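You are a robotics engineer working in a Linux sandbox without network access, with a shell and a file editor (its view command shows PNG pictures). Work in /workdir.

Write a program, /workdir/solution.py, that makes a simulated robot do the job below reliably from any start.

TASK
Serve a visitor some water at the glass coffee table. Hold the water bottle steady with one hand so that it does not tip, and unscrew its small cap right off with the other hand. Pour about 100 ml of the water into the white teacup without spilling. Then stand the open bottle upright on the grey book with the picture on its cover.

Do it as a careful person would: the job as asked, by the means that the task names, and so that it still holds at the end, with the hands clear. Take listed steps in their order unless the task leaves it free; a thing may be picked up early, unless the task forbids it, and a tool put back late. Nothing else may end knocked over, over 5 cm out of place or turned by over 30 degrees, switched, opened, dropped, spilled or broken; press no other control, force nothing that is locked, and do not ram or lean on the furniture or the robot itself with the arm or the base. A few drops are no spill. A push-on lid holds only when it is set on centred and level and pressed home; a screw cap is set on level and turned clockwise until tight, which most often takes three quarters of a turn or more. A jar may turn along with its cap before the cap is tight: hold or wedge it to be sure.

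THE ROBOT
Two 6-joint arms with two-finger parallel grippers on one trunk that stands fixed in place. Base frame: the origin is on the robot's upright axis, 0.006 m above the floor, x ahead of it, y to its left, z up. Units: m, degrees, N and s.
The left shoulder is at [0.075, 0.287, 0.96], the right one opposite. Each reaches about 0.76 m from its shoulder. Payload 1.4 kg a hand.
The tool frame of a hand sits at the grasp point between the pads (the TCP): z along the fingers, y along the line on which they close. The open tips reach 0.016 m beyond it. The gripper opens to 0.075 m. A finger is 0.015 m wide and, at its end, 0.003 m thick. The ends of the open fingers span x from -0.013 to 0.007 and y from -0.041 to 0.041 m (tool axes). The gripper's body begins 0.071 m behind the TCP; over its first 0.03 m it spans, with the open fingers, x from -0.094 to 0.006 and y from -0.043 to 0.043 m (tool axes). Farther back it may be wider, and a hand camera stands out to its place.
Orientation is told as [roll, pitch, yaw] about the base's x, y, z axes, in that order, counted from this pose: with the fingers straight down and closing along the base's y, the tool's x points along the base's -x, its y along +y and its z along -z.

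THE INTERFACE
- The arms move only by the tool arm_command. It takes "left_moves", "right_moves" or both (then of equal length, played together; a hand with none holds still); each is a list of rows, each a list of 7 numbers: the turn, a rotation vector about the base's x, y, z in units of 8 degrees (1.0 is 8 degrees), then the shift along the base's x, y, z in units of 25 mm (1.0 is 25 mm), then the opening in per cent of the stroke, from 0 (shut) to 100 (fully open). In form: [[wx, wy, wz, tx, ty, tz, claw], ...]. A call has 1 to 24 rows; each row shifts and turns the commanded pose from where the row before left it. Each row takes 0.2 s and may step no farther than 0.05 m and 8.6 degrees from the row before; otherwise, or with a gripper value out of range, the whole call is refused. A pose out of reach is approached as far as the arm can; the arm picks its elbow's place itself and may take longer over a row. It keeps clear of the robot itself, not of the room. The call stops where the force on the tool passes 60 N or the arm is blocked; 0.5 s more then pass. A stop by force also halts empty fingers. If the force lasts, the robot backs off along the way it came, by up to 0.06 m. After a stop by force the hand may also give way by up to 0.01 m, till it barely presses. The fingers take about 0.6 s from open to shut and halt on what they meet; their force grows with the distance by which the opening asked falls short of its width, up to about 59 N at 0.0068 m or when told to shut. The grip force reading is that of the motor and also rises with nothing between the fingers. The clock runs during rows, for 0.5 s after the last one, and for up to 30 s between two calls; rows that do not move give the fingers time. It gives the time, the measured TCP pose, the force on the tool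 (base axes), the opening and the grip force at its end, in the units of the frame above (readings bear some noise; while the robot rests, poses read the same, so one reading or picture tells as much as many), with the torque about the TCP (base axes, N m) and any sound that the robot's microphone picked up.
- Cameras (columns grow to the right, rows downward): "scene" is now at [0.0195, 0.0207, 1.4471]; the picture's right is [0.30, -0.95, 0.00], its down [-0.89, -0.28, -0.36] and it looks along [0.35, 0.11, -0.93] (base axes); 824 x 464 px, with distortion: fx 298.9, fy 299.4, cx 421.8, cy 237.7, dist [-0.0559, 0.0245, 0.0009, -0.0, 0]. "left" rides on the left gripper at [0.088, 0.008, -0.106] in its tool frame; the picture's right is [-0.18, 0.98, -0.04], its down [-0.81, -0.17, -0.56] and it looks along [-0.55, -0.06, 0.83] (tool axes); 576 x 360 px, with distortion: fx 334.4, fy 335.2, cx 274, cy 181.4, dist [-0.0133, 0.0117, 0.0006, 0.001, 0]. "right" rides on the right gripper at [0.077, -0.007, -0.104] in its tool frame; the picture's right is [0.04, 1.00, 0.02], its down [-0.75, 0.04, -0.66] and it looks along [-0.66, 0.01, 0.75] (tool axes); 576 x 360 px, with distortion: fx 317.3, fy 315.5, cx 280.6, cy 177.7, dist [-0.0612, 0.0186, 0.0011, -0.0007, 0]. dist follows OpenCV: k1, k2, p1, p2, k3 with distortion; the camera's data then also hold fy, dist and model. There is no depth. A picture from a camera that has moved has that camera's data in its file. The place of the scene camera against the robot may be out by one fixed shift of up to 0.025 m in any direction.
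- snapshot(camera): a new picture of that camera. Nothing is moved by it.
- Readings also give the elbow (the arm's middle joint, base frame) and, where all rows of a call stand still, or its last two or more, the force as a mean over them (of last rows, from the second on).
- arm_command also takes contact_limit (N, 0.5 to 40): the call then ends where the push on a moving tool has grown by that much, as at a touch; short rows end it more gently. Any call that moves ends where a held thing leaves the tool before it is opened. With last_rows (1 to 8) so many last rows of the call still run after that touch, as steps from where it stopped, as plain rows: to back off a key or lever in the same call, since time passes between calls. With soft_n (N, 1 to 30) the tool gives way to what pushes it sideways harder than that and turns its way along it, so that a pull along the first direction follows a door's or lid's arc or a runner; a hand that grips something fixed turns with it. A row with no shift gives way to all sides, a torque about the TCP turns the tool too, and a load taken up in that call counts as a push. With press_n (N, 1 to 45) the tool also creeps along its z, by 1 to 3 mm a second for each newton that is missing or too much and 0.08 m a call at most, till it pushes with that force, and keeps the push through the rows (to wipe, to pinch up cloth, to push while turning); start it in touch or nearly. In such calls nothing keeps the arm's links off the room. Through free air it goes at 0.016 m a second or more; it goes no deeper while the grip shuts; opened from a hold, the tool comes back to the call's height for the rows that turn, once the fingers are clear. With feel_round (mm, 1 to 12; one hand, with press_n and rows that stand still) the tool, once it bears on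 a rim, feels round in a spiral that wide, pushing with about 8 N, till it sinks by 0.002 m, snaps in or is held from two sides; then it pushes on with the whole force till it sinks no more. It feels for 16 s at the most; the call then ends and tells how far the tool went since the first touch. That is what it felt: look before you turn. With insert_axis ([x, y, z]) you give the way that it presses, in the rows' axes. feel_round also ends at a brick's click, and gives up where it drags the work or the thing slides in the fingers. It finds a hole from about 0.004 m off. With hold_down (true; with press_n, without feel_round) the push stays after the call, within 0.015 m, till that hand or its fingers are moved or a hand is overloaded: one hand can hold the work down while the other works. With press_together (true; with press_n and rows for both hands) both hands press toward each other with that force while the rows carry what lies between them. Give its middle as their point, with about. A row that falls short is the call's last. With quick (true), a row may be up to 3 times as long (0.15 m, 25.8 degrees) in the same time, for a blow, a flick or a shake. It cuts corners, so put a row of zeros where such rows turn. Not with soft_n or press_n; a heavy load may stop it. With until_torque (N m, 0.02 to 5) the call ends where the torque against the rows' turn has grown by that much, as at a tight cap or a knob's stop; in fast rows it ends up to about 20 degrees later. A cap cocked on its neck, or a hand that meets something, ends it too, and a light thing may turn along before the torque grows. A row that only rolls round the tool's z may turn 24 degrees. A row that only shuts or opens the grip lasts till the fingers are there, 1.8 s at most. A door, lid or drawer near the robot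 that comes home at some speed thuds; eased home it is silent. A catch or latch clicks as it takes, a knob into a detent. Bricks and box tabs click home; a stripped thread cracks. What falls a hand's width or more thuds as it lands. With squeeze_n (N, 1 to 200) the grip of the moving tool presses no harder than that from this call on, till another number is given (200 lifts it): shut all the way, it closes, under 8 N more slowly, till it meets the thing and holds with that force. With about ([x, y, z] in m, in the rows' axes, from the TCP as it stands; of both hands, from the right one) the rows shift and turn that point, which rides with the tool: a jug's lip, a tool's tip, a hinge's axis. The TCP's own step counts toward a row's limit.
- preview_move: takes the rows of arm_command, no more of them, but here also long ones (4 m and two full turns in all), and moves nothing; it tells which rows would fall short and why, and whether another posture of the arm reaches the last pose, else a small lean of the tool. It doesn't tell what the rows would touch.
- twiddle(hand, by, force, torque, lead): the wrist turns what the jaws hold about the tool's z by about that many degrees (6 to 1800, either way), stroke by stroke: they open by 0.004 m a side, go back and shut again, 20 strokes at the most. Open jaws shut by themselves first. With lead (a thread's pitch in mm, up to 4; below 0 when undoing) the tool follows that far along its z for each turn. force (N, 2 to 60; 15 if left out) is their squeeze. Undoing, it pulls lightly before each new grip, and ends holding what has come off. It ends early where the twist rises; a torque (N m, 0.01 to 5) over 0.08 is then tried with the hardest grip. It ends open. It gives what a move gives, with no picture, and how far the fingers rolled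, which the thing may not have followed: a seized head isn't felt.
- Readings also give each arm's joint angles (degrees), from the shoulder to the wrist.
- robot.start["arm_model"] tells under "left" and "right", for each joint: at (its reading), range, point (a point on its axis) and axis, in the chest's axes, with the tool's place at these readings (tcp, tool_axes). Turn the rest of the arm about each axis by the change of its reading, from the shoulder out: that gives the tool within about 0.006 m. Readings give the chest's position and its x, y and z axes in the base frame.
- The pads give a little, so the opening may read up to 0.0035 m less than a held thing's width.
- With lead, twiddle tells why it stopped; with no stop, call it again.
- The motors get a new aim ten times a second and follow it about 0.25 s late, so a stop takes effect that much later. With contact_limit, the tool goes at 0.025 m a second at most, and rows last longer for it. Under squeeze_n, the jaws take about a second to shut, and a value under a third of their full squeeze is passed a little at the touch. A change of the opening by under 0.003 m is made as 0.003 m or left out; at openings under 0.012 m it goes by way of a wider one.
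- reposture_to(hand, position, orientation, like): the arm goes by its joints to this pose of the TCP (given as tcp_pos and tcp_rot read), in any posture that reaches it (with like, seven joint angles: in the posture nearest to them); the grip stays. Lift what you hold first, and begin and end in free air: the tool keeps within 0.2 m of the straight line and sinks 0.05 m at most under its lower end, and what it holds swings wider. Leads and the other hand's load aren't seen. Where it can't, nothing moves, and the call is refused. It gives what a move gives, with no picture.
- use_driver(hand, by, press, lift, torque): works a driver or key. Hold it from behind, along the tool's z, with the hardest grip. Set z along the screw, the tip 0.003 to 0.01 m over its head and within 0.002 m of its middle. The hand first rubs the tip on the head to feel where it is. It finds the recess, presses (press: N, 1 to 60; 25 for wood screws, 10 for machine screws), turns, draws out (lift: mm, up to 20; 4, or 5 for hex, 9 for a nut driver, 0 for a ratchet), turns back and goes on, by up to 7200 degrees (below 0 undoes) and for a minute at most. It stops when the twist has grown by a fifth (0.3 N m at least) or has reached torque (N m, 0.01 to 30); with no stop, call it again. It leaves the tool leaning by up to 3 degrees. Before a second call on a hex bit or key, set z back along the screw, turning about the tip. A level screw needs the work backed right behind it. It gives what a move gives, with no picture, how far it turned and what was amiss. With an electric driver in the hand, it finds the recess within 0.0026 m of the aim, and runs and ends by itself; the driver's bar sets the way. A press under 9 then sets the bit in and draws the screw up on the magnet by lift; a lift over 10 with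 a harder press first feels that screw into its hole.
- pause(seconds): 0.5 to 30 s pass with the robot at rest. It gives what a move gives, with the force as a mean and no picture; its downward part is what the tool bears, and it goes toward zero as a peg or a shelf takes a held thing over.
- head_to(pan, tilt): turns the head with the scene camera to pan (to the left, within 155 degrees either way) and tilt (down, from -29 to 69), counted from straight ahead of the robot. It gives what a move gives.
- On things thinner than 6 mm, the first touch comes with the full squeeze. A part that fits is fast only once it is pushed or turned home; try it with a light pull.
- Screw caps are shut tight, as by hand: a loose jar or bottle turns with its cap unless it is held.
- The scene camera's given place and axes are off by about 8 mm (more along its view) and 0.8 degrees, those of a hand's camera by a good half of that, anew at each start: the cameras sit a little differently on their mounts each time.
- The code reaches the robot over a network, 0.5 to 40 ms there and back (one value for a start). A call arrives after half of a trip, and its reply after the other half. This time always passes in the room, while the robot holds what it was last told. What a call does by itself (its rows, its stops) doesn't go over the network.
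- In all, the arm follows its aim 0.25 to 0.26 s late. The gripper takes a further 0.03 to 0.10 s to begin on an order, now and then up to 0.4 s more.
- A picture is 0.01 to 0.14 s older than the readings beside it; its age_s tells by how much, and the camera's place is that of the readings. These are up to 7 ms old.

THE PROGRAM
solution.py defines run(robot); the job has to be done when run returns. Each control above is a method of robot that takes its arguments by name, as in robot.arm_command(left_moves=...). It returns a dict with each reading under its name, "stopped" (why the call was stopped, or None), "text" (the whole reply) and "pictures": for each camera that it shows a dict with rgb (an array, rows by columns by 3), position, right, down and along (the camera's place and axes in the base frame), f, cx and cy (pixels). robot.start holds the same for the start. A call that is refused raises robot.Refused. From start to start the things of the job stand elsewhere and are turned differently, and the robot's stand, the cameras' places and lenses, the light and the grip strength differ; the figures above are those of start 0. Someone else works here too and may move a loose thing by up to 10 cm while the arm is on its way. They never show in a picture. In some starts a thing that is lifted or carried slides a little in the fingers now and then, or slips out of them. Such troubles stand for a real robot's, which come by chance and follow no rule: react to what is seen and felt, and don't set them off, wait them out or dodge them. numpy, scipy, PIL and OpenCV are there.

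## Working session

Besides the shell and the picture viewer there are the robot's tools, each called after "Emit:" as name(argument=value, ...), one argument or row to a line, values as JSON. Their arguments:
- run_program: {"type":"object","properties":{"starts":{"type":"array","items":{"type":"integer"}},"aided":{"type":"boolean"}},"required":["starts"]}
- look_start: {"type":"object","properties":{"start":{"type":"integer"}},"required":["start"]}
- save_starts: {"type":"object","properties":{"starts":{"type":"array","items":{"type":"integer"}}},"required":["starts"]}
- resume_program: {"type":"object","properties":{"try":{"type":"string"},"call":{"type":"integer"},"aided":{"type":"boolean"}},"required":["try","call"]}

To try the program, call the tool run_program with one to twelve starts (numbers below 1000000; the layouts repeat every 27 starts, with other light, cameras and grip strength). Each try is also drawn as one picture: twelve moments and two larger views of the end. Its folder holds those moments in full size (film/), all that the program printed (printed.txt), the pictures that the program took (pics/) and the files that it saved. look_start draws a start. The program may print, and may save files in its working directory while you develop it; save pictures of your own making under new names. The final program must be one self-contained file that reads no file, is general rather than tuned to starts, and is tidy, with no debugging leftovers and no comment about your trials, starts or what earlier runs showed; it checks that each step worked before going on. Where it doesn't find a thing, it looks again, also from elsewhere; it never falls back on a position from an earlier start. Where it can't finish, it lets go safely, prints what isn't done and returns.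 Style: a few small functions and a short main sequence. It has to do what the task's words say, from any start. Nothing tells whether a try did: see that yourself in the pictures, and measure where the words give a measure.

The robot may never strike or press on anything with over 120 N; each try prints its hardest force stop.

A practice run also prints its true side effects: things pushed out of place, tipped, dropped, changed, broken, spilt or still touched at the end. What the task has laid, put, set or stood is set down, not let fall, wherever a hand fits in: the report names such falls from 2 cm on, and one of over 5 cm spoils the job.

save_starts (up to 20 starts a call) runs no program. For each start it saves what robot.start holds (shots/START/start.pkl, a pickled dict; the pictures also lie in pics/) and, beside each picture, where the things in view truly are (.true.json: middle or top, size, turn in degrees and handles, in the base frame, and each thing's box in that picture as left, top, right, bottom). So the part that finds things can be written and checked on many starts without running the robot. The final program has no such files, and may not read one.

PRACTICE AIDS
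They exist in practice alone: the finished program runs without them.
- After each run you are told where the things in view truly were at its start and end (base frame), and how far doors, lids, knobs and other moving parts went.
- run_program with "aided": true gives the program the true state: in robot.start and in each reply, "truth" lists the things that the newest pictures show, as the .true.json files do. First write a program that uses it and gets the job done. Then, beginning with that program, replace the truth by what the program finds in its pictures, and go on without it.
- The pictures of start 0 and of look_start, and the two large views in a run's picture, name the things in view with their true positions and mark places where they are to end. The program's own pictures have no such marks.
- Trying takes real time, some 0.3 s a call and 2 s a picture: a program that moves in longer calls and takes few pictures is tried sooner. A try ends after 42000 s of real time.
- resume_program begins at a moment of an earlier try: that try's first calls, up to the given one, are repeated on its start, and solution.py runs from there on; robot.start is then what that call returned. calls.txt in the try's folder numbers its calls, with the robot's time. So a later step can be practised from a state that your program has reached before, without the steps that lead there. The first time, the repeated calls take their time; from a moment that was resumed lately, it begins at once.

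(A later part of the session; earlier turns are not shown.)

```bash
cd /workdir && cat src/d_plan.py | cut -c1-220; cat build.sh final.sh dev/sub.py; cat lib.py
```

```text
# ---------------------------------------------------------------- choosing poses and ways
# The bottle's frame lies in the middle of its foot, with x the way that the holding hand points.

GRIP = up(0.073) @ pointing(0, 22)
BESIDE = shift([-0.052, 0, 0.096]) @ pointing(0, 28)
FACING = shift([-0.085, 0, 0.125]) @ pointing(0, 40)
HOVER = shift([-0.085, 0, 0.255]) @ pointing(0, 50)
BOTTLE_BALLS = np.array([[0, 0, z, r] for z, r in [(0.025, 0.036), (0.075, 0.034), (0.125, 0.034), (0.2, 0.018)]])
PINCH = up(0.009) @ pointing(0, 75)  # the hand on the cap, from the cap's middle
STROKE = np.linspace(-50, 50, 21)  # degrees that the hand turns the cap at one go
FIRST_TILT, DRY_TILT, LAST_TILT = 36, 58, 97  # degrees: as the bottle comes to the cup, before it can run, and at most
ALL_ROUND, SHARED = (-180, 180), [(0.2, 0.65), (-0.35, 0.35)]  # yaws; x and y where both arms may reach
PARK = np.array([-80, 5, 100, 10, 90, 0])  # joint angles that keep an arm out of the way
CAMERA = np.array([0.081, 0, -0.104])  # about where a hand has its camera


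def standing(x, y, z, yaw):
    return shift(vec(x, y, z)) @ turn(Z, yaw)


def above_cap(pinch):
    """Hand that has the cap in view on its way to this pinch."""
    return up(0.045) @ pinch @ shift([0.015, 0, -0.015])


def pouring(cup, heading, spin, tilt):
    """Bottle tilted with its lip over the cup, as low as its foot and the rim allow."""
    t = np.radians(tilt)
    height = BOTTLE_HEIGHT * np.cos(t) + 0.021 * np.sin(t) + np.interp(tilt, [FIRST_TILT, 55, 68], [0.085, 0.032, 0.02])
    return (shift(cup) @ turn(Z, heading) @ shift(vec(-0.01, 0, np.maximum(height, CUP_HEIGHT + 0.026)))
            @ turn(Y, tilt) @ shift([-0.011, 0, -BOTTLE_HEIGHT]) @ turn(Z, spin))


def viewing(target, heading, elevation, distance, roll):
    """Hand whose camera has the target in view, just beyond the fingertips."""
    return (shift(target) @ turn(Z, heading) @ turn(Y, elevation) @ shift(vec(-distance, 0, 0)) @ turn(X, roll)
            @ pointing(0, 28) @ shift(-CAMERA))


def best(score, *ranges, effort=5):
    """Search the ranges for the values with the highest score; gives those values and their score."""
    low, high = np.array(ranges, float).T
    tries = RANDOM.uniform(low, high, (120, effort * len(ranges), len(ranges)))
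    for keep, spread in [(80, 0.1), (60, 0.07), (40, 0.05), (30, 0.03), (20, 0.02), (10, 0.01), (5, 0.005), (1, 0)]:
        scores = score(*np.vstack(tries).T[..., None]).reshape(len(tries), -1)
        top = tries[np.arange(len(tries)), scores.argmax(1)][np.argsort(-scores.max(1))[:keep], None]
        nearby = top + RANDOM.normal(0, spread, (keep, 3 * effort + 3, len(ranges))) * (high - low)
        tries = np.hstack([top, nearby]).clip(low, high)
    return top[0, 0], scores.max()


def worst(*margins):
    """Joint score of margins that count as ample at 1 and as none at 0; the smallest weighs most."""
    margins = np.array(np.broadcast_arrays(*margins))
    return margins.min(0).clip(max=1) + 0.1 * (margins.clip(max=2).mean(0) - 1)


def from_arm(points, arm, poses):
    """Distance from points to an arm at these poses."""
    centres = balls(arm.side, joints(arm.side, poses))
    return (length(points[..., None, :] - centres[..., None, :, :]) - BALLS[:, 4]).min(-1)


class Layout:
    """Where the things stand, and which poses and ways of the arms that leaves free."""

    def __init__(self):
        self.table = self.book = None  # poses of the middles of their tops
        self.bottle = self.cup = self.cap = None  # middles of their feet
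        self.holder, self.hold = None, GRIP  # the arm that has the bottle, and its hand's pose in the bottle's frame

    @property
    def level(self):
        """Height of the table's top."""
        return TABLE_HEIGHT if self.table is None else self.table[Z, 3]

    def held(self, hand):
        """Pose of the held bottle for a pose of the hand."""
        return hand @ np.linalg.inv(self.hold)

    def room(self, points, bottle=False):
        """Distance from points to the robot's trunk or the nearest thing on the table."""
        blocks = [(shift([0.045, 0, 0.85]), (0.11, 0.41, 0.03), 0), (up(0.5), (0, 0, 1), 0.09)]
        if self.book is not None:
            blocks += [(self.book @ up(-0.1), (*BOOK_HALF + 0.01, 0.1), 0),
                       (self.book @ up(-0.122), (*BOOK_HALF + 0.04, 0.1), 0.015)]
        blocks += [(shift(foot), (0, 0, height), radius) for foot, height, radius
                   in [(self.cup, CUP_HEIGHT, 0.065), (self.cap, 0.013, 0.02)] if foot is not None]
        if bottle and self.bottle is not None:
            frame = self.held(self.holder.goal) if self.holder else shift(self.bottle)
            blocks.append((frame @ up(BOTTLE_HEIGHT / 2), (0, 0, BOTTLE_HEIGHT / 2), 0.03))
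        nearest = np.inf
        for pose, half, radius in blocks:
            out = abs((points - place(pose)) @ pose[:3, :3]) - half
            aside, above = length(out[..., :2].clip(0)) - radius, out[..., Z]
            nearest = np.minimum(nearest, np.hypot(aside.clip(0), above.clip(0)) + np.maximum(aside, above).clip(max=0))
        return nearest

    def free_spot(self, spots, radius):
        """Margin of a place on the table for a thing of that radius."""
        inside = (TABLE_HALF - abs((spots - place(self.table)) @ self.table[:3, :2])).min(-1)
        return ((np.minimum(inside - 0.02, self.room(spots)) - radius) / 0.04).min(-1)

    def margins(self, arm, q, other=None, bottle=False):
        """Margin of each posture against joint limits, things, the table and the other arm at the poses given."""
        centres, radii = balls(arm.side, q), BALLS[:, 4]
        gaps = np.minimum(self.room(centres, bottle), centres[..., Z] - self.level + 0.02)
        if other is not None:
            gaps = np.minimum(gaps, from_arm(centres, arm.other, other) + np.where(radii < 0.02, 0.055, -0.018))
        return np.minimum((slack(q) - 3) / 10, (gaps - radii).min(-1) / 0.04)

    def ease(self, arm, poses, other=None, bottle=False):
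        return self.margins(arm, joints(arm.side, poses), other, bottle).min(-1)

    def access(self, arm, frame):
        """Margin for taking the bottle from a place, or standing it there."""
        hold = self.hold if arm is self.holder else GRIP
        return self.ease(arm, frame @ np.array([HOVER, FACING, BESIDE, hold, up(0.04) @ hold]))

    def plan_grip(self, arm):
        """Yaw at which to take the bottle where it stands."""
        return best(lambda yaw: worst(self.access(arm, standing(*self.bottle[:2], self.level, yaw))), ALL_ROUND)

    def plan_handover(self, arm):
        """Place (x, y) on the table and this arm's and the other's yaw for holding the bottle there."""
        def score(x, y, mine, theirs):
            z = self.level
            return worst(self.free_spot(vec(x, y, z), 0.035), self.access(arm, standing(x, y, z, mine)),
                         self.access(arm.other, shift(arm.offset * [1, 1, 0]) @ standing(x, y, z, theirs)))
        return best(score, *SHARED, ALL_ROUND, ALL_ROUND)

    def plan_rest(self, arm):
        """Place (x, y) and yaw for standing the carried bottle on the table, as near as may be."""
        def score(x, y, yaw):
            frame = standing(x, y, self.level, yaw)
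            way = length(place(frame @ self.hold - arm.goal)[:, 0, :2])
            return np.minimum(worst(self.free_spot(place(frame), 0.035), self.access(arm, frame)), 0.5) - way
        return best(score, (0.1, 0.75), (-0.7, 0.7), ALL_ROUND)

    def plan_uncapping(self, holder, mover=None, yaws=ALL_ROUND):
        """Place (x, y) and yaw for the mover, if any, the holder's yaw, and the other hand's in mid stroke."""
        def score(x, y, drop, yaw, twist):
            frame = standing(x, y, self.level, yaw)
            pinches = shift(holder.offset) @ standing(x, y, self.level + CAP_MIDDLE, twist + STROKE[::10]) @ PINCH
            poses = np.hstack([pinches, up(0.025) @ pinches, above_cap(pinches[:, -1:])])
            margins = [self.access(holder, frame), self.ease(holder.other, poses, frame @ GRIP)]
            if mover:
                margins += [self.free_spot(place(frame), 0.035), self.access(mover, frame @ turn(Z, drop - yaw))]
            return worst(*margins)
        return best(score, *(SHARED if mover else zip(self.bottle[:2], self.bottle[:2])), ALL_ROUND, yaws, ALL_ROUND)

    def plan_carrying(self, arm, spot):
        """The hand's pitch, and its yaws at the start and the end, for carrying the bottle to the spot by its cap."""
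        def score(pitch, yaw, last_yaw):
            feet = standing(*np.array([self.bottle, spot]).T, np.hstack([yaw, last_yaw]))
            ends = feet @ up(CAP_MIDDLE) @ pointing(0, pitch)
            return worst(self.ease(arm, np.hstack([above_cap(ends), up(0.04) @ ends, up(-0.02) @ ends])),
                         pitch[:, 0] / 55, 2 - abs(yaw - last_yaw)[:, 0] / 90)
        return best(score, (35, 80), ALL_ROUND, ALL_ROUND)

    def plan_cap_rest(self, arm, other):
        """Place (x, y), yaw and lean for laying the cap down, well away from the other hand at its pose."""
        def score(x, y, yaw, lean):
            spot = vec(x, y, self.level)
            poses = standing(x, y, self.level + np.array([0.045, 0.12]), yaw) @ turn(Y, lean) @ PINCH
            lowest = joints(arm.side, up(-0.055) @ poses[:, 0])
            return worst(self.free_spot(spot, 0.03), length(spot - place(other))[:, 0] / 0.17, 1.6 + lean[:, 0] / 20,
                         self.ease(arm, poses, other, bool(self.holder)), slack(lowest) / 9,
                         (self.room(balls(arm.side, lowest)) - BALLS[:, 4]).min(-1) / 0.03)
        return best(score, (0.1, 0.7), (-0.7, 0.7), ALL_ROUND, (-15, 0))

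    def watching(self, *view):
        """Hand that has both the cup and the bottle's neck above it in view."""
        return viewing(self.cup + [0, 0, CUP_HEIGHT + 0.05], *view)

    def view_margins(self, arm, frames, view):
        """Margins of the other hand's view of the cup while this arm has the bottle at these poses."""
        eye, hands = self.watching(*view), frames @ self.hold
        sight = self.cup + (place(eye @ shift(CAMERA)) - self.cup) * np.array([[0.35], [0.5], [0.7]])
        bottle = place(frames[:, :, None] @ shift(BOTTLE_BALLS[:, :3]))
        return (self.ease(arm.other, eye, hands), from_arm(sight[:, None], arm, hands[:, 1:]).min((1, 2)) / 0.04,
                (from_arm(bottle, arm.other, eye) - BOTTLE_BALLS[:, 3]).min((1, 2)) / 0.06,
                (0.6 - view[2][:, 0]) / 0.25, 1.2 - abs(view[3][:, 0]) / 220)

    def plan_pour(self, arm):
        """Heading and spin of the bottle for pouring, then the other hand's view of the cup."""
        def score(heading, spin, *view):
            frames = pouring(self.cup, heading, spin, np.array([FIRST_TILT, 55, 80, LAST_TILT]))
            body = place(frames[:, :, None] @ shift(BOTTLE_BALLS[:2, :3]))
            return worst(self.ease(arm, frames @ self.hold), *self.view_margins(arm, frames, view),
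                         (self.room(body) - BOTTLE_BALLS[:2, 3]).min((1, 2)) / 0.025, 1.4 - abs(spin[:, 0]) / 70,
                         (view[1][:, 0] - 25) / 25, 1.7 - abs(np.cos(np.radians(view[0] - heading))[:, 0] + 0.15) * 1.2)
        return best(score, ALL_ROUND, (-60, 60), ALL_ROUND, (32, 58), (0.26, 0.53), (-120, 120))

    def plan_side_view(self, arm, heading, spin, first):
        """A second view of the cup, well apart from the first."""
        def score(*view):
            ways = [(turn(Z, angles[0]) @ turn(Y, angles[1]))[..., :3, X] for angles in (first, view)]
            frames = pouring(self.cup, heading, spin, np.array([[DRY_TILT] * 2]))
            return worst(*self.view_margins(arm, frames, view), length(ways[0] - ways[1])[:, 0] / 0.6 - 0.3,
                         2 - length((self.watching(*view) - self.watching(*first))[:, 0, :3, :3]).sum(-1) / 4)
        return best(score, ALL_ROUND, (30, 68), (0.26, 0.53), ALL_ROUND)

    def plan_view(self, arm, target):
        """Heading, elevation, distance and roll for a look at the target from above."""
        def score(*view):
            eye = viewing(target, *view)
            return worst(self.ease(arm, eye, arm.other.goal, True), view[1][:, 0] / 55, (0.8 - view[2][:, 0]) / 0.3,
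                         (eye[:, 0, Z, 3] - TABLE_HEIGHT - BOTTLE_HEIGHT) / 0.06)
        return best(score, ALL_ROUND, (35, 90), (0.42, 0.62), ALL_ROUND)

    def plan_book(self, arm):
        """Place (along and across the book, from its middle) and yaw for standing the bottle on it."""
        def score(along, across, yaw):
            frame = shift(place(self.book @ shift(vec(along, across, 0)))) @ turn(Z, yaw)
            bare = Layout()
            bare.table, bare.cup, bare.holder, bare.hold = self.book, self.cup, self.holder, self.hold
            return worst(bare.access(arm, frame), 1.1 - np.hypot(along / 0.13, across / 0.085)[:, 0])
        return best(score, (-0.07, 0.07), (-0.045, 0.045), ALL_ROUND)

    def plan_way(self, arm, end):
        """Poses on a clear way from the arm's goal to the pose end."""
        ends = joints(arm.side, np.array([arm.goal, end]))

        def way(bulge, count):
            t = np.linspace(0, 1, count)[:, None]
            return ends[0] + t * (ends[1] - ends[0]) + np.sin(np.pi * t) * bulge

        def margins(q):
            found = self.margins(arm, q, arm.other.goal, arm is not self.holder)
            if arm is self.holder:
                frames = self.held(links(arm.side, q)[2])
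                gaps = self.room(place(frames[..., None, :, :] @ shift(BOTTLE_BALLS[:, :3]))) - BOTTLE_BALLS[:, 3]
                tilts = np.degrees(np.arccos(frames[..., Z, Z].clip(-1, 1)))
                found = np.min([found, gaps.min(-1) / 0.03, (frames[..., Z, 3] - self.level) / 0.03,
                                (max(tilts[..., [0, -1]].max(), 12) + 8 - tilts) / 6], 0)
            return found

        def score(*bulge):
            bulge = np.stack(bulge, -1)
            return -((1.25 - margins(way(bulge, 16))).clip(0) ** 2).sum(-1) - (length(bulge[:, 0]) / 100) ** 2

        direct = margins(way(0, 60))
        q = way(0 if direct.min() > 1.1 else best(score, *[(-45, 45)] * 6, effort=1)[0], 60)
        if margins(q).min() < min(*direct[[0, -1]] - 0.15, 0):
            raise Trouble(f"the {arm.name} arm has no clear way")
        return links(arm.side, q)[2]
#!/bin/sh
# dev build: parts + logging (+ extra files given)
cd /workdir; cat src/*.py dev/aid.py "$@" > solution.py; python -c "import ast;ast.parse(open('solution.py').read())"
#!/bin/sh
cd /workdir; cat src/*.py | grep -v '^ *note(' > solution.py; python - <<'P'
import ast,builtins,re
s=open('solution.py').read(); t=ast.parse(s); ns={}; exec(s,ns)
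defs=[n.name for n in ast.walk(t) if isinstance(n,(ast.FunctionDef,ast.ClassDef))]+[k for k in ns if k.isupper()]
print('unused',[d for d in defs if len(re.findall(r'\b'+d+r'\b',s))<2 and d!='__init__'])
bound={n.id for n in ast.walk(t) if isinstance(n,ast.Name) and isinstance(n.ctx,ast.Store)}|{a.arg for a in ast.walk(t) if isinstance(a,ast.arg)}|set(defs)|set(ns)|set(dir(builtins))|{'trouble'}
print('undefined',{n.id for n in ast.walk(t) if isinstance(n,ast.Name)}-bound)
for f in ast.walk(t):
    if isinstance(f,ast.FunctionDef):
        st={n.id for n in ast.walk(f) if isinstance(n,ast.Name) and isinstance(n.ctx,ast.Store)}|{a.arg for a in f.args.args}; ld={n.id for n in ast.walk(f) if isinstance(n,ast.Name) and isinstance(n.ctx,ast.Load)}
        if st-ld-{'_','self'}: print('unused local',f.name,st-ld-{'_','self'})
        if f.end_lineno-f.lineno>22: print('long',f.name,f.end_lineno-f.lineno+1)
print(len(s.split('\n')),'lines; over 120:',[i+1 for i,l in enumerate(s.split('\n')) if len(l)>120]); print(re.findall(r'truth|note\(|open\(',s))
P
def sub(f,*pairs):
    f='/workdir/src/'+{'a':'a_geom','b':'b_arm','c':'c_see','d':'d_plan','e':'e_job'}[f]+'.py'
    s=open(f).read()
    for a,b in zip(pairs[::2],pairs[1::2]):
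        if isinstance(a,tuple):
            i=s.index(a[0]); j=s.index(a[1],i+1) if a[1] else len(s); s=s[:i]+b+s[j:]
        else:
            assert a in s,(f,a); s=s.replace(a,b)
    open(f,'w').write(s)
import json,glob,sys,os,pickle,time
for _f in sorted(glob.glob('/workdir/src/*.py')): exec(compile(open(_f).read(),_f,'exec'))
exec(open('/workdir/dev/layouts.py').read())
np.set_printoptions(precision=4, suppress=True, linewidth=170)
def load(png):
    c=json.load(open(png[:-4]+'.json'));c['rgb']=cv2.imread(png)[:,:,::-1].copy();return c
def draw(im,v,P,sc,col=(0,255,0),r=1):
    for u in v.pixels(np.asarray(P,float).reshape(-1,3)):
        if np.all(np.abs(u)<5000): cv2.circle(im,tuple(((u+.5)*sc-.5).round().astype(int)),r,col,-1)
def big(v,sc): return cv2.resize(v.rgb[:,:,::-1].astype(np.uint8),None,fx=sc,fy=sc,interpolation=cv2.INTER_CUBIC)
def crop(im,uv,sc,w,h=None):
    h=h or w; return cv2.getRectSubPix(im,(w,h),tuple(float(round(x)) for x in (np.asarray(uv)+.5)*sc))
def tag(im,t): 
    im=np.ascontiguousarray(im); cv2.putText(im,str(t),(3,12),0,0.42,(0,255,255),1); return im
def grid(ims,cols,out='v/a.png'):
    ims=[i if i.ndim==3 else np.dstack([i]*3) for i in ims]
    H=max(i.shape[0] for i in ims);W=max(i.shape[1] for i in ims)
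    M=np.zeros(((len(ims)+cols-1)//cols*H,cols*W,3),np.uint8)
    for k,i in enumerate(ims): M[k//cols*H:k//cols*H+i.shape[0],k%cols*W:k%cols*W+i.shape[1]]=np.clip(i,0,255)
    cv2.imwrite(out,M)
def surveys():
    for d in sorted(glob.glob('runs/01[34]_*'),key=lambda d:int(d.split('start')[1])):
        s=int(d.split('start')[1]); yield s,d,truth_of(s%27)
def cupfoot(t): return np.array([t['centre'][0]-0.013*np.cos(np.radians(t['yaw'])),t['centre'][1]-0.013*np.sin(np.radians(t['yaw'])),t['foot_top_z'][0]])
def looks(d):
    """(log entry, View with eye correction, hand pose, png) of every snapshot in a run"""
    L=pickle.load(open(d+'/log.pkl','rb')); pics=[p for p in sorted(glob.glob(d+'/pics/*.png')) if not os.path.basename(p).startswith('000')]
    snaps=[(i+1,e) for i,e in enumerate(L) if e['call']=='snapshot']; out=[]
    for (i,e),p in zip(snaps,pics):
        c=load(p); e['i']=i; e['png']=p; e['T']={t['name']:t for t in e['reply'].get('truth',[])}
        if e['kw']['camera']=='scene': e['view']=View(c,shift(e['world']['scene_error']) if 'world' in e and e['world']['scene_error'] is not None else np.eye(4))
        else:
            e['gap']=([x['reply'][e['kw']['camera']+'_finger_gap'] for x in L[:i] if 'left_finger_gap' in x['reply']] or [0.075])[-1]
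            later=[x for x in L[i:] if x.get('arm')==e['kw']['camera'] and x.get('eye') is not None]
            eye=later[0]['eye'] if later else e['eye']
            e['view']=View(c,shift(e['pose'][:3,:3]@eye[0])) if eye is not None else View(c)
        out.append(e)
    return out
def read_pose(r,n):
    p=shift(r[n+'_tcp_pos']); p[:3,:3]=Rotation.from_euler('xyz',r[n+'_tcp_rot'],degrees=True).as_matrix()*[-1,1,-1]; return p
def dataset(pat='runs/0[12][0-9]_*'):
    """scene pictures and survey hand views with the true things; (name, view, truth, stack)"""
    for d in sorted(glob.glob(pat)):
        s=int(d.split('start')[1]); T0=truth_of(s%27)
        if d[5:8] in ('013','014'):
            for p in sorted(glob.glob(d+'/pics/*.png'))[5:]: yield p,View(load(p)),T0,['survey']
        elif os.path.exists(d+'/log.pkl') and int(d[5:8])>=17:
            for e in looks(d):
                if e['kw']['camera']=='scene' or 'survey' in e['stack']: yield e['png'],e['view'],{**T0,**e['T']},e['stack']
def watch(d):
    return [e for e in looks(d) if 'pour' in e['stack'] and e['kw']['camera']!='scene' and e['gap']>0.07 and not {'take','survey','let_go'}&set(e['stack'])]
def snaps(d):
    """lazy version of looks: entries with png and a function for the view"""
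    L=pickle.load(open(d+'/log.pkl','rb')); pics=[p for p in sorted(glob.glob(d+'/pics/*.png')) if not os.path.basename(p).startswith('000')]; out=[]
    for (i,e),p in zip([(i+1,e) for i,e in enumerate(L) if e['call']=='snapshot'],pics):
        e['i']=i; e['png']=p; e['cam']=e['kw']['camera']; e['T']={t['name']:t for t in e['reply'].get('truth',[])}; out.append(e)
    return out
def view_of(e):
    if e['cam']=='scene': return View(load(e['png']),shift(e['world']['scene_error']))
    return View(load(e['png']),shift(e['pose'][:3,:3]@e['eye'][0]) if e.get('eye') is not None else np.eye(4))
note=lambda *a:None
LAY=pickle.load(open('/workdir/dev/layouts.pkl','rb'))
def parked():
    """first parked scene picture of each start number"""
    seen={}
    for d in sorted(glob.glob('runs/0*')):
        s=int(d.split('start')[1])
        if int(d[5:8])<13 or s in seen: continue
        for p in sorted(glob.glob(d+'/pics/*scene.png'))[1:4]:
            c=json.load(open(p[:-4]+'.json'))
            if abs(np.degrees(np.arctan2(c['along'][1],c['along'][0]))+10)<12 and int(os.path.basename(p)[:3])<30: seen[s]=p; break
    return sorted(seen.items())
def yawof(p): return np.degrees(np.arctan2(p[1,0],p[0,0]))
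def hand_of(c):
    """approximate hand pose from a hand picture's camera"""
    return c
def survey_views():
    out=[]
    for d in sorted(glob.glob('runs/0*')):
        if int(d[5:8]) not in (13,14,21,25,26,38,40) and int(d[5:8])<61: continue
        s=int(d.split('start')[1])
        for p in sorted(glob.glob(d+'/pics/*t.png'))[4:]:
            c=json.load(open(p[:-4]+'.json'))
            if c['position'][2]>0.8 and c['along'][2]<-0.72 and (int(os.path.basename(p).split('_')[0])<125 or s in (76,125,130) and int(os.path.basename(p).split('_')[0])<260): out.append((s,p))
    return out
def hand_pose(p):
    """pose of the hand for a hand camera's picture, by the mount that the start shows"""
    d=p.split('/pics')[0]; name=p[:-4].split('_')[-1]
    cam=lambda f: (lambda v: np.r_[np.c_[v.axes,v.position],[[0,0,0,1]]])(View({**json.load(open(f)),'rgb':np.ones((2,2,3))}))
    c0=cam(f'{d}/pics/000_{name}.json'); h0=np.diag([-1.,1,-1,1])
    s=int(d.split('start')[1])
    logs=[l for l in glob.glob(f'runs/*_start{s}/log.pkl') if int(l[5:8]) in (17,21,25,26,28,29,38) or int(l[5:8])>60]
    if os.path.exists(f'shots/{s}/start.pkl'): h0=read_pose(pickle.load(open(f'shots/{s}/start.pkl','rb')),name)
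    elif logs: h0=[e for e in pickle.load(open(logs[0],'rb')) if e.get('arm')==name][0]['pose']
    else: return None
    return cam(p[:-4]+'.json')@np.linalg.inv(c0)@h0
def V(p):
    if 'scene' in p: return View(load(p),np.eye(4),[PLATE])
    h=hand_pose(p); return View(load(p),np.eye(4),[place(h@shift(b)) for b in HAND])
```

```bash
cd /workdir && sed -n 1,290p src/e_job.py | cut -c1-220
```

```text
# ---------------------------------------------------------------- handling the bottle

BOTTLE_CLAW = 73  # per cent; fingers that shut no farther than this cannot buckle the thin bottle
CAP_CLAW = 70
SERVING = 100  # ml


def yaw_of(pose):
    """Yaw of a hand whose jaws are level."""
    return np.degrees(np.arctan2(-pose[X, Y], pose[Y, Y]))


def feasible(plan, what, least=-0.25):
    note("plan", what, plan[1], plan[0])
    if plan[1] < least:
        raise Trouble(f"there is no way to {what}")
    return plan[0]


class Handling(Layout):
    """Looking round, and taking, carrying and standing the bottle."""

    def __init__(self, robot):
        super().__init__()
        self.robot = robot
        self.arms = left, right = Arm(robot, "left", 1), Arm(robot, "right", -1)
        left.other, right.other = right, left
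        self.scene_error = np.zeros(3)  # from where the scene camera finds a thing to where the hands do
        self.lost = True  # whether the bottle has to be searched for
        self.beside = None  # the arm whose fingers are round the bottle's body
        self.marks = None  # the print on the label, as the holder's camera first saw it
        self.slid = 0  # how far the bottle has slid in the hand since then
        self.taken_at = None  # the holder's pose as it lifted the bottle
        self.poured = 0

    def scene(self):
        return View(self.robot.snapshot(camera="scene")["pictures"]["scene"], shift(self.scene_error))

    def notice(self, view):
        """Take over the places of the books and the cup where the picture shows them clearly."""
        book, scale, fit = find_book(view, self.table)
        note("book", fit, place(book))
        if fit > (0.53 if self.book is not None and abs(book - self.book).max() < 0.12 else 0.62):
            self.book = up(BOOKS_HEIGHT * (scale - 1)) @ book
        rim, fit = find_cup(view, place(self.table @ up(CUP_HEIGHT)), 0.53)
        if fit > 0.68 and over(self.table, TABLE_HALF, place(rim)) > -0.04:
            self.cup = view.at_height(view.pixels(place(rim)), self.level + CUP_HEIGHT) - [0, 0, CUP_HEIGHT]

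    def face_table(self):
        for pan in (-10, -60, 40):
            self.robot.head_to(pan=pan, tilt=68)
            table, _, fit = find_table(self.scene())
            note("table", fit, place(table))
            if fit > 0.15:
                return table
        raise Trouble("the table is not in sight")

    def views(self):
        """Pictures of the table: by the scene camera, then by the hands, since the robot hides some of it."""
        yield self.scene()
        spots = place(self.table @ shift([[u, v, 0] for u in np.linspace(-0.36, 0.36, 5) for v in (-0.14, 0.14)]))
        for spot in spots[np.argsort(spots[:, X])]:
            arm = self.arms[int(spot[Y] < 0)]
            angles, score = self.plan_view(arm, spot)
            if score > 0:
                self.travel(arm, viewing(spot, *angles))
                view = arm.look()
                self.park(arm)
                yield view

    def survey(self):
        """Look until the places of the bottle, the cup and the book are known."""
        self.park_both()
        if self.table is None:
            self.table = self.face_table()
        for view in self.views():
            self.notice(view)
            foot = (find_shut_bottle(view, self.table) if self.cap is None
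                    else find_open_bottle(view, vec(*self.bottle[:2], self.level), 0.14))
            if foot is not None:
                self.bottle, self.lost = foot, False
            if not (self.lost or self.book is None or self.cup is None):
                return
        self.lost = self.bottle is None
        raise Trouble("the bottle, the cup or the book is not in sight")

    def travel(self, arm, pose):
        if abs(pose - arm.goal).max() > 1e-6:
            arm.follow(self.plan_way(arm, pose), 0.1 if arm is self.holder else 0.17)

    def park(self, arm):
        if arm is not self.holder:
            arm.claw = 100
            self.travel(arm, links(arm.side, PARK)[2])

    def park_both(self):
        for arm in self.arms:
            self.park(arm)

    def sight(self, arm, yaw, reach):
        """Correct the standing bottle's place by the hand's camera; gives the lean that it seems to have there."""
        frame = find_label(arm.look(), standing(*self.bottle, yaw), reach)
        self.bottle = place(up(-LABEL_MIDDLE) @ frame @ up(LABEL_MIDDLE))
        return Rotation.from_matrix((turn(Z, -yaw) @ frame)[:3, :3]).as_rotvec(degrees=True)

    def approach(self, arm, yaw):
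        """Bring the open fingers round the standing bottle, steering by the hand's camera."""
        self.park(arm.other)
        self.bottle[Z] = self.level
        self.travel(arm, standing(*self.bottle, yaw) @ HOVER)
        top, self.lost = [0, 0, 0.205 if self.cap is None else NECK_RING], True
        self.bottle, self.lost = find_top(arm.look(), self.bottle + top) - top, False
        self.notice(self.scene())
        if self.access(arm, standing(*self.bottle[:2], self.level, yaw)) < -0.35:
            raise Trouble("something is in the way")
        arm.line(standing(*self.bottle, yaw) @ FACING)
        self.beside, leans = arm, [np.zeros(3)]
        for pose, reach in [(BESIDE, 0.03), (between(BESIDE, GRIP)[12], 0.012), (GRIP, 0.012)]:
            leans.append(self.sight(arm, yaw, reach))
            roll, pitch, _ = np.mean(leans, 0)
            lean = up(LABEL_MIDDLE) @ turn(X, roll) @ turn(Y, pitch) @ up(-LABEL_MIDDLE)
            arm.line(arm.raised(standing(*self.bottle, yaw) @ lean @ pose))
            arm.settle()

    def take(self, arm, yaw):
        """Grip the bottle gently; then harder if it is stiff, or farther if it is dented."""
        self.approach(arm, yaw)
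        if arm.fingers(BOTTLE_CLAW, 14) > 0.057:
            note("gentle", arm.reading("finger_gap"), arm.reading("grasp_force"))
            arm.fingers(BOTTLE_CLAW, 25)
        elif arm.reading("grasp_force") < 6:
            note("gentle", arm.reading("finger_gap"), arm.reading("grasp_force"))
            arm.fingers(BOTTLE_CLAW - 10, 12)
        if arm.reading("finger_gap") > 0.066 or arm.reading("grasp_force") < 5:
            raise Trouble("the hand has missed the bottle")
        across = arm.pose[:3, Y]
        self.bottle -= across * (across @ (self.bottle + place(GRIP - arm.pose)))
        self.holder, self.hold = arm, np.linalg.inv(standing(*self.bottle, yaw)) @ arm.pose
        self.marks, self.slid = label_marks(arm.look(), standing(*self.bottle, yaw)), 0
        note("held", self.bottle, place(self.hold), arm.reading("finger_gap"), arm.reading("grasp_force"))
        self.align_scene()

    def align_scene(self):
        """Shift what the scene camera has seen so that it agrees with the hand that has just taken the bottle."""
        error = vec(0, 0, self.bottle[Z] - self.level)
        seen = find_shut_bottle(self.scene(), self.table) if self.cap is None else None
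        if seen is not None and length(self.bottle - seen) < 0.045:
            error = self.bottle - seen
        note("scene error", error)
        self.scene_error += error
        self.table, self.book, self.cup = shift(error) @ self.table, shift(error) @ self.book, self.cup + error

    def check_hold(self, limit=0.034):
        """Look whether the bottle has slid or swung in the hand, and allow for it."""
        arm = self.holder
        view, before = arm.look(), self.held(arm.pose)
        near = locate(view, view.red, self.marks, before, 0.003, (2, 4))
        far = locate(view, view.red, self.marks, before, (0.012, 0.003, 0.03), (2, 25))
        frame, fit = max(near, far, key=lambda one: one[1])
        turned, slid = map(length, steps(np.array([before, frame]) @ self.hold))
        note("hold", round(fit, 2), turned.round(1), (slid * 1000).round(1))
        if fit > 0.3 and (turned > 4 or slid > 0.004):
            self.hold, self.slid = np.linalg.inv(frame) @ arm.pose, self.slid + slid
            note("slipped", place(self.hold), np.degrees(np.arcsin(-self.hold[Z, Z])))
        if fit < 0.3 or self.slid > limit:
            raise Trouble("the bottle has slipped in the hand")

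    def lift(self):
        arm = self.holder
        if not arm.load:
            self.taken_at = arm.goal
            arm.line(arm.goal, weight=4.2 - 0.01 * self.poured)
            arm.line(up(0.04) @ arm.goal, 0.04)
            if self.beside:
                self.check_hold(0.018)

    def set_down(self, frame):
        """Stand the carried bottle at this pose, and let go once it is upright there."""
        arm = self.holder
        self.travel(arm, up(0.05) @ frame @ self.hold)
        for _ in range(3):
            self.check_hold()
            arm.line(up(0.025) @ frame @ self.hold)
            arm.settle()
            arm.lower(0.07)
            self.check_hold()
            stands = self.held(arm.pose)
            self.bottle = place(stands)
            note("set down", self.bottle, self.bottle - place(frame), np.degrees(np.arccos(stands[Z, Z])))
            if stands[Z, Z] > np.cos(np.radians(7)):
                return self.let_go()
            self.lift()
        raise Trouble("the bottle does not come to stand upright")

    def let_go(self):
        """Open the fingers, back off and look whether the bottle still stands."""
        arm, yaw = self.beside, yaw_of(self.beside.goal)
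        self.holder, self.hold = None, GRIP
        arm.fingers(100)
        try:
            for pose in (BESIDE, FACING):
                arm.line(standing(*self.bottle, yaw) @ pose, 0.05)
            self.sight(arm, yaw, 0.03)
        finally:
            arm.line(standing(*self.bottle, yaw) @ HOVER)
            self.beside = None

    def pass_to(self, arm):
        """Get the bottle into this hand; if need be, the other one first stands it within its reach."""
        if self.holder is arm:
            return
        if not self.holder and self.plan_grip(arm)[1] < min(0.4, self.plan_grip(arm.other)[1] - 0.2):
            self.take(arm.other, *feasible(self.plan_grip(arm.other), "take the bottle"))
        if self.holder:
            self.lift()
            x, y, yaw, _ = feasible(self.plan_handover(arm.other), "pass the bottle from hand to hand")
            self.set_down(standing(x, y, self.level, yaw))
            self.bottle[:2] += arm.other.offset[:2]
        self.take(arm, *feasible(self.plan_grip(arm), "take the bottle"))

    def reach_for_cap(self, arm, cap, pinch):
        """Bring the half open hand to just above the cap; gives the cap's place as its camera finds it."""
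        self.travel(arm, above_cap(shift(cap) @ pinch))
        cap = find_top(arm.look(), cap)
        arm.claw = CAP_CLAW
        arm.line(shift(cap + [0, 0, 0.028]) @ pinch)
        return find_cap(arm.look(), cap)

    def pinch_cap(self, arm, cap, pinch, squeeze=30):
        """Steer the fingers round the cap and shut them; gives the cap's place."""
        for _ in range(5):
            arm.line(shift(cap) @ pinch, 0.05)
            arm.settle()
            cap = find_cap(arm.look(), cap)
            if length(place(shift(cap) @ pinch - arm.pose)) < 0.0035:
                break
        if not 0.026 < arm.fingers(0, squeeze) < 0.035:
            raise Trouble("the fingers have missed the cap")
        return cap

    def leave_cap(self, arm):
        if arm is self.holder:
            self.holder, self.hold = None, GRIP
        arm.fingers(CAP_CLAW)
        arm.line(up(0.06) @ arm.goal)
        self.park(arm)

    def carry_by_cap(self, spot):
        """Move the shut bottle when no hand can get at its side."""
        arm = max(self.arms, key=lambda one: self.plan_carrying(one, spot)[1])
        pitch, yaw, last_yaw = feasible(self.plan_carrying(arm, spot), "reach the bottle")
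        self.park(arm.other)
        cap = self.reach_for_cap(arm, self.bottle + [0, 0, CAP_MIDDLE], pointing(yaw, pitch))
        cap = self.pinch_cap(arm, cap, pointing(yaw, pitch))
        self.holder, self.hold = arm, up(cap[Z] - self.level) @ pointing(0, pitch)
        self.lift()
        self.travel(arm, up(0.035) @ standing(*spot, last_yaw) @ self.hold)
        arm.lower(0.09)
        self.bottle = place(self.held(arm.pose))
        self.leave_cap(arm)

    def put_down(self):
        """Stand the bottle where it was taken or on the nearest free spot, however it now hangs in the hand."""
        arm = self.holder
        if arm.load and arm.reading("grasp_force") > 5 and arm.reading("finger_gap") > 0.02:
            if length(place(arm.goal - self.taken_at)[:2]) > 0.025 or abs(arm.goal - self.taken_at).max() > 0.15:
                x, y, yaw = self.plan_rest(arm)[0]
                arm.line(up(0.03) @ arm.goal)
                self.travel(arm, standing(x, y, self.level + 0.07, yaw) @ self.hold)
            arm.lower(0.15)
        self.bottle[:2], arm.goal, arm.load = place(arm.pose)[:2], arm.pose, 0
        if not self.beside:
            self.leave_cap(arm)


# ---------------------------------------------------------------- the job

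class Job(Handling):
    cap_in_hand, setbacks = False, 0

    def merit(self, arm):
        """How well an arm is placed for holding the bottle while it is opened, and for all that follows."""
        (x, y, _, yaw, _), uncapping = self.plan_uncapping(arm, arm)
        cap_rest = self.plan_cap_rest(arm.other, standing(x, y, self.level, yaw) @ GRIP)[1]
        return (min(self.plan_pour(arm)[1], uncapping + 0.3, cap_rest + 0.3, 0.8)
                + 0.2 * (self.plan_book(arm)[1] > 0.5))

    def fetch(self, holder):
```

```bash
cd /workdir && sed -n 291,540p src/e_job.py | cut -c1-220; cat t37.py t38.py t35.py
```

```text
        """Stand the bottle where one hand can hold it and the other one reaches its cap."""
        easy = 0.4 + 0.1 * self.setbacks
        mover = max(holder, holder.other, key=lambda arm: min(self.plan_grip(arm)[1], easy))
        (yaw,), score = self.plan_grip(mover)
        if score < easy:
            x, y, *_ = feasible(self.plan_uncapping(holder, holder), "reach the bottle with both hands")
            return self.carry_by_cap(vec(x, y, self.level))
        self.take(mover, yaw)
        self.lift()
        x, y, yaw, *_ = feasible(self.plan_uncapping(holder, mover), "reach the bottle with both hands")
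        self.set_down(standing(x, y, self.level, yaw))

    def cap_is_free(self, arm):
        """Pull lightly: a free cap comes along and leaves the holding hand behind."""
        start, apart = arm.goal, (arm.pose - self.holder.pose)[Z, 3]
        for pull, least in [(0.016, 0.003), (0.03, 0.012)]:
            arm.line(up(pull) @ start)
            note("pull", (arm.pose - self.holder.pose)[Z, 3] - apart, self.holder.reading("finger_gap"))
            if (arm.pose - self.holder.pose)[Z, 3] - apart < least:
                arm.line(start)
                return False
        return arm.reading("finger_gap") > 0.02

    def unscrew(self):
        """Turn the cap of the held bottle anticlockwise, stroke by stroke, until it lifts off."""
        holder, arm = self.holder, self.holder.other
        yaws = feasible(self.plan_uncapping(holder, None, [yaw_of(holder.goal)] * 2), "reach the cap")[4] + STROKE
        pinches, top = turn(Z, yaws) @ PINCH, self.bottle + [0, 0, CAP_MIDDLE]
        end = self.reach_for_cap(arm, top + holder.offset, pinches[-1])
        holder.offset, arm.offset = end - top, top - end
        back = shift(end + [0, 0, 0.025]) @ pinches[::-1]
        for squeeze in [30, 20, 20, 20] + [50, 30, 20, 20] * 2:  # only a tight cap needs a hard grip
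            arm.follow(np.r_[[arm.goal], back], 0.17)
            start = self.pinch_cap(arm, find_cap(arm.look(), end), pinches[0], squeeze)
            drift = np.linspace(start - end, 0, len(STROKE))  # as the hand turns, its readings err another way
            arm.follow(shift(end + drift) @ pinches, 0.15)
            note("stroke", arm.reading("finger_gap"), drift[0], place(arm.pose - arm.goal))
            self.cap_in_hand = self.cap_is_free(arm)
            if self.cap_in_hand:
                return arm.line(up(0.03) @ arm.goal)
            arm.fingers(CAP_CLAW)
            end = find_cap(arm.look(), end)
            back = (shift(end + drift) @ pinches)[::-1]
        raise Trouble("the cap does not come off")

    def lay_cap_down(self):
        arm = self.holder.other
        x, y, yaw, lean = feasible(self.plan_cap_rest(arm, self.holder.goal), "lay the cap down")
        pose = standing(x, y, self.level + self.holder.offset[Z] + 0.0065, yaw) @ turn(Y, lean) @ PINCH
        self.travel(arm, up(0.08) @ pose)
        arm.line(up(0.028) @ pose)
        arm.lower(0.08)
        note("cap down", place(arm.pose - pose))
        self.shed_cap(arm)
        self.cap, self.cap_in_hand = vec(x, y, self.level), False
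        self.park(arm)

    def shed_cap(self, arm):
        """Let go of the cap on the table, and wipe it off there if it clings to a finger."""
        arm.fingers(CAP_CLAW)
        for wipe in (0.02, -0.03, 0.04):
            arm.line(up(0.06) @ arm.goal)
            if all(length(spot - place(arm.pose)) > 0.04 for spot in blue_spots(arm.look())):
                return
            arm.lower(0.1)
            arm.line(up(-0.008) @ arm.goal)
            arm.line(arm.goal @ shift([0, wipe, 0]), 0.03)
        raise Trouble("the cap clings to a finger")

    def open_bottle(self):
        if self.cap is not None:
            return
        self.survey()
        holder = max(self.arms, key=self.merit)
        here, elsewhere = self.plan_uncapping(holder)[1], self.plan_uncapping(holder, holder)[1]
        if here < min(0.6 + 0.1 * self.setbacks, elsewhere - 0.1):
            self.fetch(holder)
        self.take(holder, feasible(self.plan_uncapping(holder), "reach the bottle with both hands")[3])
        self.unscrew()
        self.lay_cap_down()

    def watch_cup(self, angles, reach):
        """Take the free hand to a view of the cup; gives the rim's pose as its camera finds it."""
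        watcher, top = self.holder.other, self.cup + [0, 0, CUP_HEIGHT]
        self.travel(watcher, self.watching(*angles))
        rim, fit = find_cup(watcher.look(), top, reach, 9)
        if fit < 0.58:
            raise Trouble("the cup is not where it was")
        centred = shift((place(rim) - top).clip(-0.025, 0.025)) @ watcher.goal
        if self.ease(watcher, centred[None], self.holder.goal, True) > 0.3:
            watcher.line(centred)
        return find_rim(watcher.look(), rim, 0.012, (3, 3))[0]

    def bring_to_cup(self):
        """Hold the bottle ready over the cup, with the other hand watching; gives heading, spin and that view."""
        arm = self.holder
        for _ in range(3):
            heading, spin, *angles = feasible(self.plan_pour(arm), "pour into the cup")
            self.lift()
            self.travel(arm, pouring(self.cup, heading, spin, FIRST_TILT) @ self.hold)
            self.check_hold()
            moved = (place(self.watch_cup(angles, 0.16)) - self.cup - arm.offset / 2) * [1, 1, 0]
            note("cup moved", moved)
            if length(moved) < 0.04:
                return heading, spin, angles
            self.cup += moved
            self.park(arm.other)
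        raise Trouble("the cup does not stay where it is")

    def sight_neck(self, view, rim, reach):
        """A matrix that keeps what lies across the line of sight, and by how much the neck is off its place there."""
        frame = rim @ shift(-self.cup - [0, 0, CUP_HEIGHT]) @ self.held(self.holder.pose)
        found, fit = find_neck(view, frame, reach)
        rim_fit = find_rim(view, rim, 0.003)[1]
        meant, seen = place(np.array([frame, found]) @ up(NECK_RING))
        note("aim", round(fit, 2), round(rim_fit, 2), ((seen - meant) * 1000).round(), unit(seen - view.position).round(2))
        if fit < 0.28 or rim_fit < 0.4:
            raise Trouble("the bottle's neck is not over the cup")
        ray, miss = np.array([unit(seen - view.position), seen - meant]) @ rim[:3, :3]
        across = np.eye(3) - np.outer(ray, ray)
        return across, across @ miss

    def take_aim(self, heading, spin, angles):
        """Correct the cup's place by where the neck is seen over it from two sides; gives the rim in the last view."""
        sights = [(0.04 * np.eye(3), np.zeros(3))]
        try:
            side_view = feasible(self.plan_side_view(self.holder, heading, spin, angles), "look from the side", 0.05)
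            rim = self.watch_cup(side_view, 0.08)
            sights.append(self.sight_neck(self.holder.other.look(), rim, 0.05))
        except Trouble as trouble:
            print("Aiming by one view:", trouble)
        rim = self.watch_cup(angles, 0.08)
        sights.append(self.sight_neck(self.holder.other.look(), rim, 0.05))
        self.cup -= np.linalg.solve(*map(sum, zip(*sights)))
        note("aimed", np.linalg.solve(*map(sum, zip(*sights))))
        return rim

    def fill_cup(self, tip, rim, tilt, enough):
        """Tilt on bit by bit, keeping the stream thin, until the cup will hold enough; gives the last tilt."""
        for _ in range(150):
            tip(tilt)
            view = self.holder.other.look()
            flow = max(0, water_in(view, rim) - self.poured)
            self.poured += flow
            note("tilt", tilt, self.poured)
            if self.poured + 0.7 * min(flow, 20) > enough:
                return tilt
            _, miss = self.sight_neck(view, rim, 0.025)
            self.cup -= 0.6 * miss
            if length(miss) < 0.01:
                tilt += 1 if self.poured < 8 else 0.4 if flow < 4 else -0.5 if flow > 14 else 0
            if tilt > LAST_TILT:
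                break
        raise Trouble("no more water comes")

    def pour(self):
        """Pour in rounds, measuring the calm water after each, until the cup holds a serving."""
        def tip(degrees, speed=0.06):
            cup = vec(*self.cup[:2], max(self.cup[Z], self.level - 0.025))
            self.holder.line(pouring(cup, heading, spin, degrees) @ self.hold, speed)

        if self.poured > SERVING - 8:
            return
        if not self.holder:
            self.survey()
            self.pass_to(max(self.arms, key=lambda arm: self.plan_pour(arm)[1] + 0.3 * (self.plan_book(arm)[1] > 0.5)))
        self.notice(self.scene())
        heading, spin, angles = self.bring_to_cup()
        tilt, watcher = DRY_TILT, self.holder.other
        try:
            tip(DRY_TILT)
            rim = self.take_aim(heading, spin, angles)
            for extra in (-2, 3, 8, 13):  # running water may look higher than it is
                tilt = self.fill_cup(tip, rim, tilt, SERVING + extra) - 2
                tip(DRY_TILT, 0.1)
                self.robot.pause(seconds=3)
                self.poured = water_in(watcher.look(), rim)
                note("calm", self.poured)
                if self.poured > SERVING - 8:
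                    break
            else:
                raise Trouble("the cup does not fill")
        finally:
            tip(DRY_TILT, 0.1)
            tip(FIRST_TILT, 0.1)
        self.park(watcher)
        self.check_hold()

    def spot_on_book(self):
        self.notice(self.scene())
        along, across, yaw = feasible(self.plan_book(self.holder), "reach the book")
        return standing(*place(self.book @ shift([along, across, 0])), yaw)

    def stand_on_book(self):
        if not self.holder:
            self.survey()
        arm = max(self.arms, key=lambda one: min(self.plan_book(one)[1], 0.55) + 0.01 * (one is self.holder))
        self.pass_to(arm)
        self.lift()
        self.travel(arm, up(0.08) @ self.spot_on_book() @ self.hold)
        self.set_down(self.spot_on_book())
        self.park(arm)
        view = self.scene()
        self.notice(view)
        seen = find_open_bottle(view, self.bottle, 0.04)
        if over(self.book, BOOK_HALF, self.bottle if seen is None else seen) < 0.025:
            raise Trouble("the bottle does not stand well on the book")

    def free_other_hand(self):
        for arm in self.arms:
            if arm is not self.holder and self.cap_in_hand:
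                self.lay_cap_down()
            elif arm is not self.holder and arm.claw < 100 and arm is not self.beside:
                self.leave_cap(arm)
            elif arm is not self.beside:
                self.park(arm)

    def clear_away(self):
        """Put down what the hands hold, and take both arms out of the way."""
        self.setbacks += 1
        actions = [self.free_other_hand] + [self.put_down] * bool(self.holder) + [self.let_go] * bool(self.beside)
        for action in actions + [self.park_both]:
            try:
                action()
            except (Trouble, self.robot.Refused) as trouble:
                print("Trouble while clearing away:", trouble)


def run(robot):
    job = Job(robot)
    to_do = {"opening the bottle": job.open_bottle, "pouring the water": job.pour,
             "standing the bottle on the book": job.stand_on_book}
    while to_do and job.setbacks < 8:
        name, step = next(iter(to_do.items()))
        try:
            step()
            del to_do[name]
        except (Trouble, robot.Refused) as trouble:
            print(f"Trouble while {name}: {trouble}")
            note("TROUBLE", name, str(trouble))
            job.clear_away()
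    print(f"The cup holds about {job.poured:.0f} ml.", "Not done: " + ", ".join(to_do) if to_do else "All done.")
exec(open('lib.py').read())
out=[]
items=(parked()+survey_views())[int(sys.argv[1])::2]
for s,p in items:
    v=V(p); B=LAY[s%27]['book']; mid=place(LAY[s%27]['table'])+[0,0,0.065]
    ok=lambda P,yaw: (length((P-place(B))[...,:2])<0.07) & (abs((yaw-yawof(B)+180)%360-180)<15)
    row=[s,p]
    for good in (True,False):
        Y=[y for y in range(0,360,6) if not good or abs((y-yawof(B)+180)%360-180)<15]
        pose,sc,fit=match(v,v.red,edges,cover,mid,0.45,0.006,0.2,Y,(0.93,1,1.07),lambda P,y: ok(P,y)==good,0.4)
        band=place(pose@shift(corners(np.linspace(-.09,.09,13),(-.075,-.062,-.05),0)*sc)); rest=place(pose@shift(corners(np.linspace(-.09,.09,13),(-.02,0.0,0.02,0.04),0)*sc))
        m=lambda P,im: np.median(v.sample(im,P)[v.sample(v.clear,P,0)>0.9]) if (v.sample(v.clear,P,0)>0.9).sum()>3 else np.nan
        row+=[fit,m(band,v.tint)-m(rest,v.tint),m(band,v.red)-m(rest,v.red),v.sample(v.clear,np.r_[band,rest],0).mean(),length((place(pose)-place(B))[:2]),over(LAY[s%27]['table'],TABLE_HALF,place(pose))]
    out.append(row)
pickle.dump(out,open(f'/tmp/book{sys.argv[1]}.pkl','wb'))
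import pickle,numpy as np
R=pickle.load(open('/tmp/book0.pkl','rb'))+pickle.load(open('/tmp/book1.pkl','rb'))
np.set_printoptions(precision=2,suppress=True,linewidth=200)
for kind in (True,False):
    Q=[r for r in R if ('scene' in r[1])==kind]; A=np.array([r[2:] for r in Q],float)
    print('scene' if kind else 'hand',len(A))
    for lo,hi in [(0.1,.3),(.3,.5),(.5,.7),(.7,.9),(.9,1.1)]:
        G=A[(A[:,3]>=lo)&(A[:,3]<hi)]
        if len(G): print(' vis',lo,len(G),'fit',np.quantile(G[:,0],[0,.1,.5,1]),'tint',np.nanquantile(G[:,1],[0,.1,.5,1]),'red',np.nanquantile(G[:,2],[0,.5,1]),'err',np.quantile(G[:,4],[.5,1]))
    for k in np.argsort(-A[:,6])[:6]: print('  false',Q[k][1][5:],A[k,6:],'true',A[k,:4])
    F=np.where(A[:,7]>0.15)[0]
    for k in F[np.argsort(-A[F,6])][:6]: print('  false teal',Q[k][1][5:],A[k,6:],'true',A[k,:4])
exec(open('lib.py').read())
D=dict(parked())
def frame(u, v): return 0.4 * np.exp(-((inside(u, v, TABLE_HALF) - 0.01) / 0.011) ** 2)
def mk(a,b):
    def ridges(image):
        xx, xy, yy = (np.nan_to_num(ndimage.gaussian_filter(image, 1.2, order)) for order in [(2, 0), (1, 1), (0, 2)])
        bend = yy - xx - 2j * xy
        proud = np.nan_to_num(image - ndimage.grey_opening(np.nan_to_num(image), 7))
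        return bend / np.hypot(abs(bend), a) * proud / np.hypot(proud, b) * (xx + yy < 0)
    return ridges
for doubt,scales,a,b in eval(sys.argv[1]):
  print('\n',doubt,scales,a,b)
  for s in (0,10,17,19,79,108,110,113,125):
    v=V(D[s]); T=LAY[s%27]['table']
    ok=lambda P,yaw: (length((P-place(T))[...,:2])<0.07) & (abs((yaw-yawof(T)+90)%180-90)<8)
    Y=[y for y in np.arange(0,180,1.5) if abs((y-yawof(T)+45)%90-45)<4 or abs((y+45)%90-45)<2]
    f=lambda al: match(v, v.light, mk(a,b), frame, vec(0.45, 0, TABLE_HEIGHT), 0.6, 0.006, 0.58, YY, scales, lambda P,y: al(P,y)&(over(turn(Z, y), TABLE_HALF, P) < -0.02), doubt)
    YY=Y; Y=1
    g=f(ok); b_=f(lambda P,y:~ok(P,y))
    print(s,f"{g[2]:.2f}({g[1]}) {b_[2]:.2f}",end='; ',flush=True)
```

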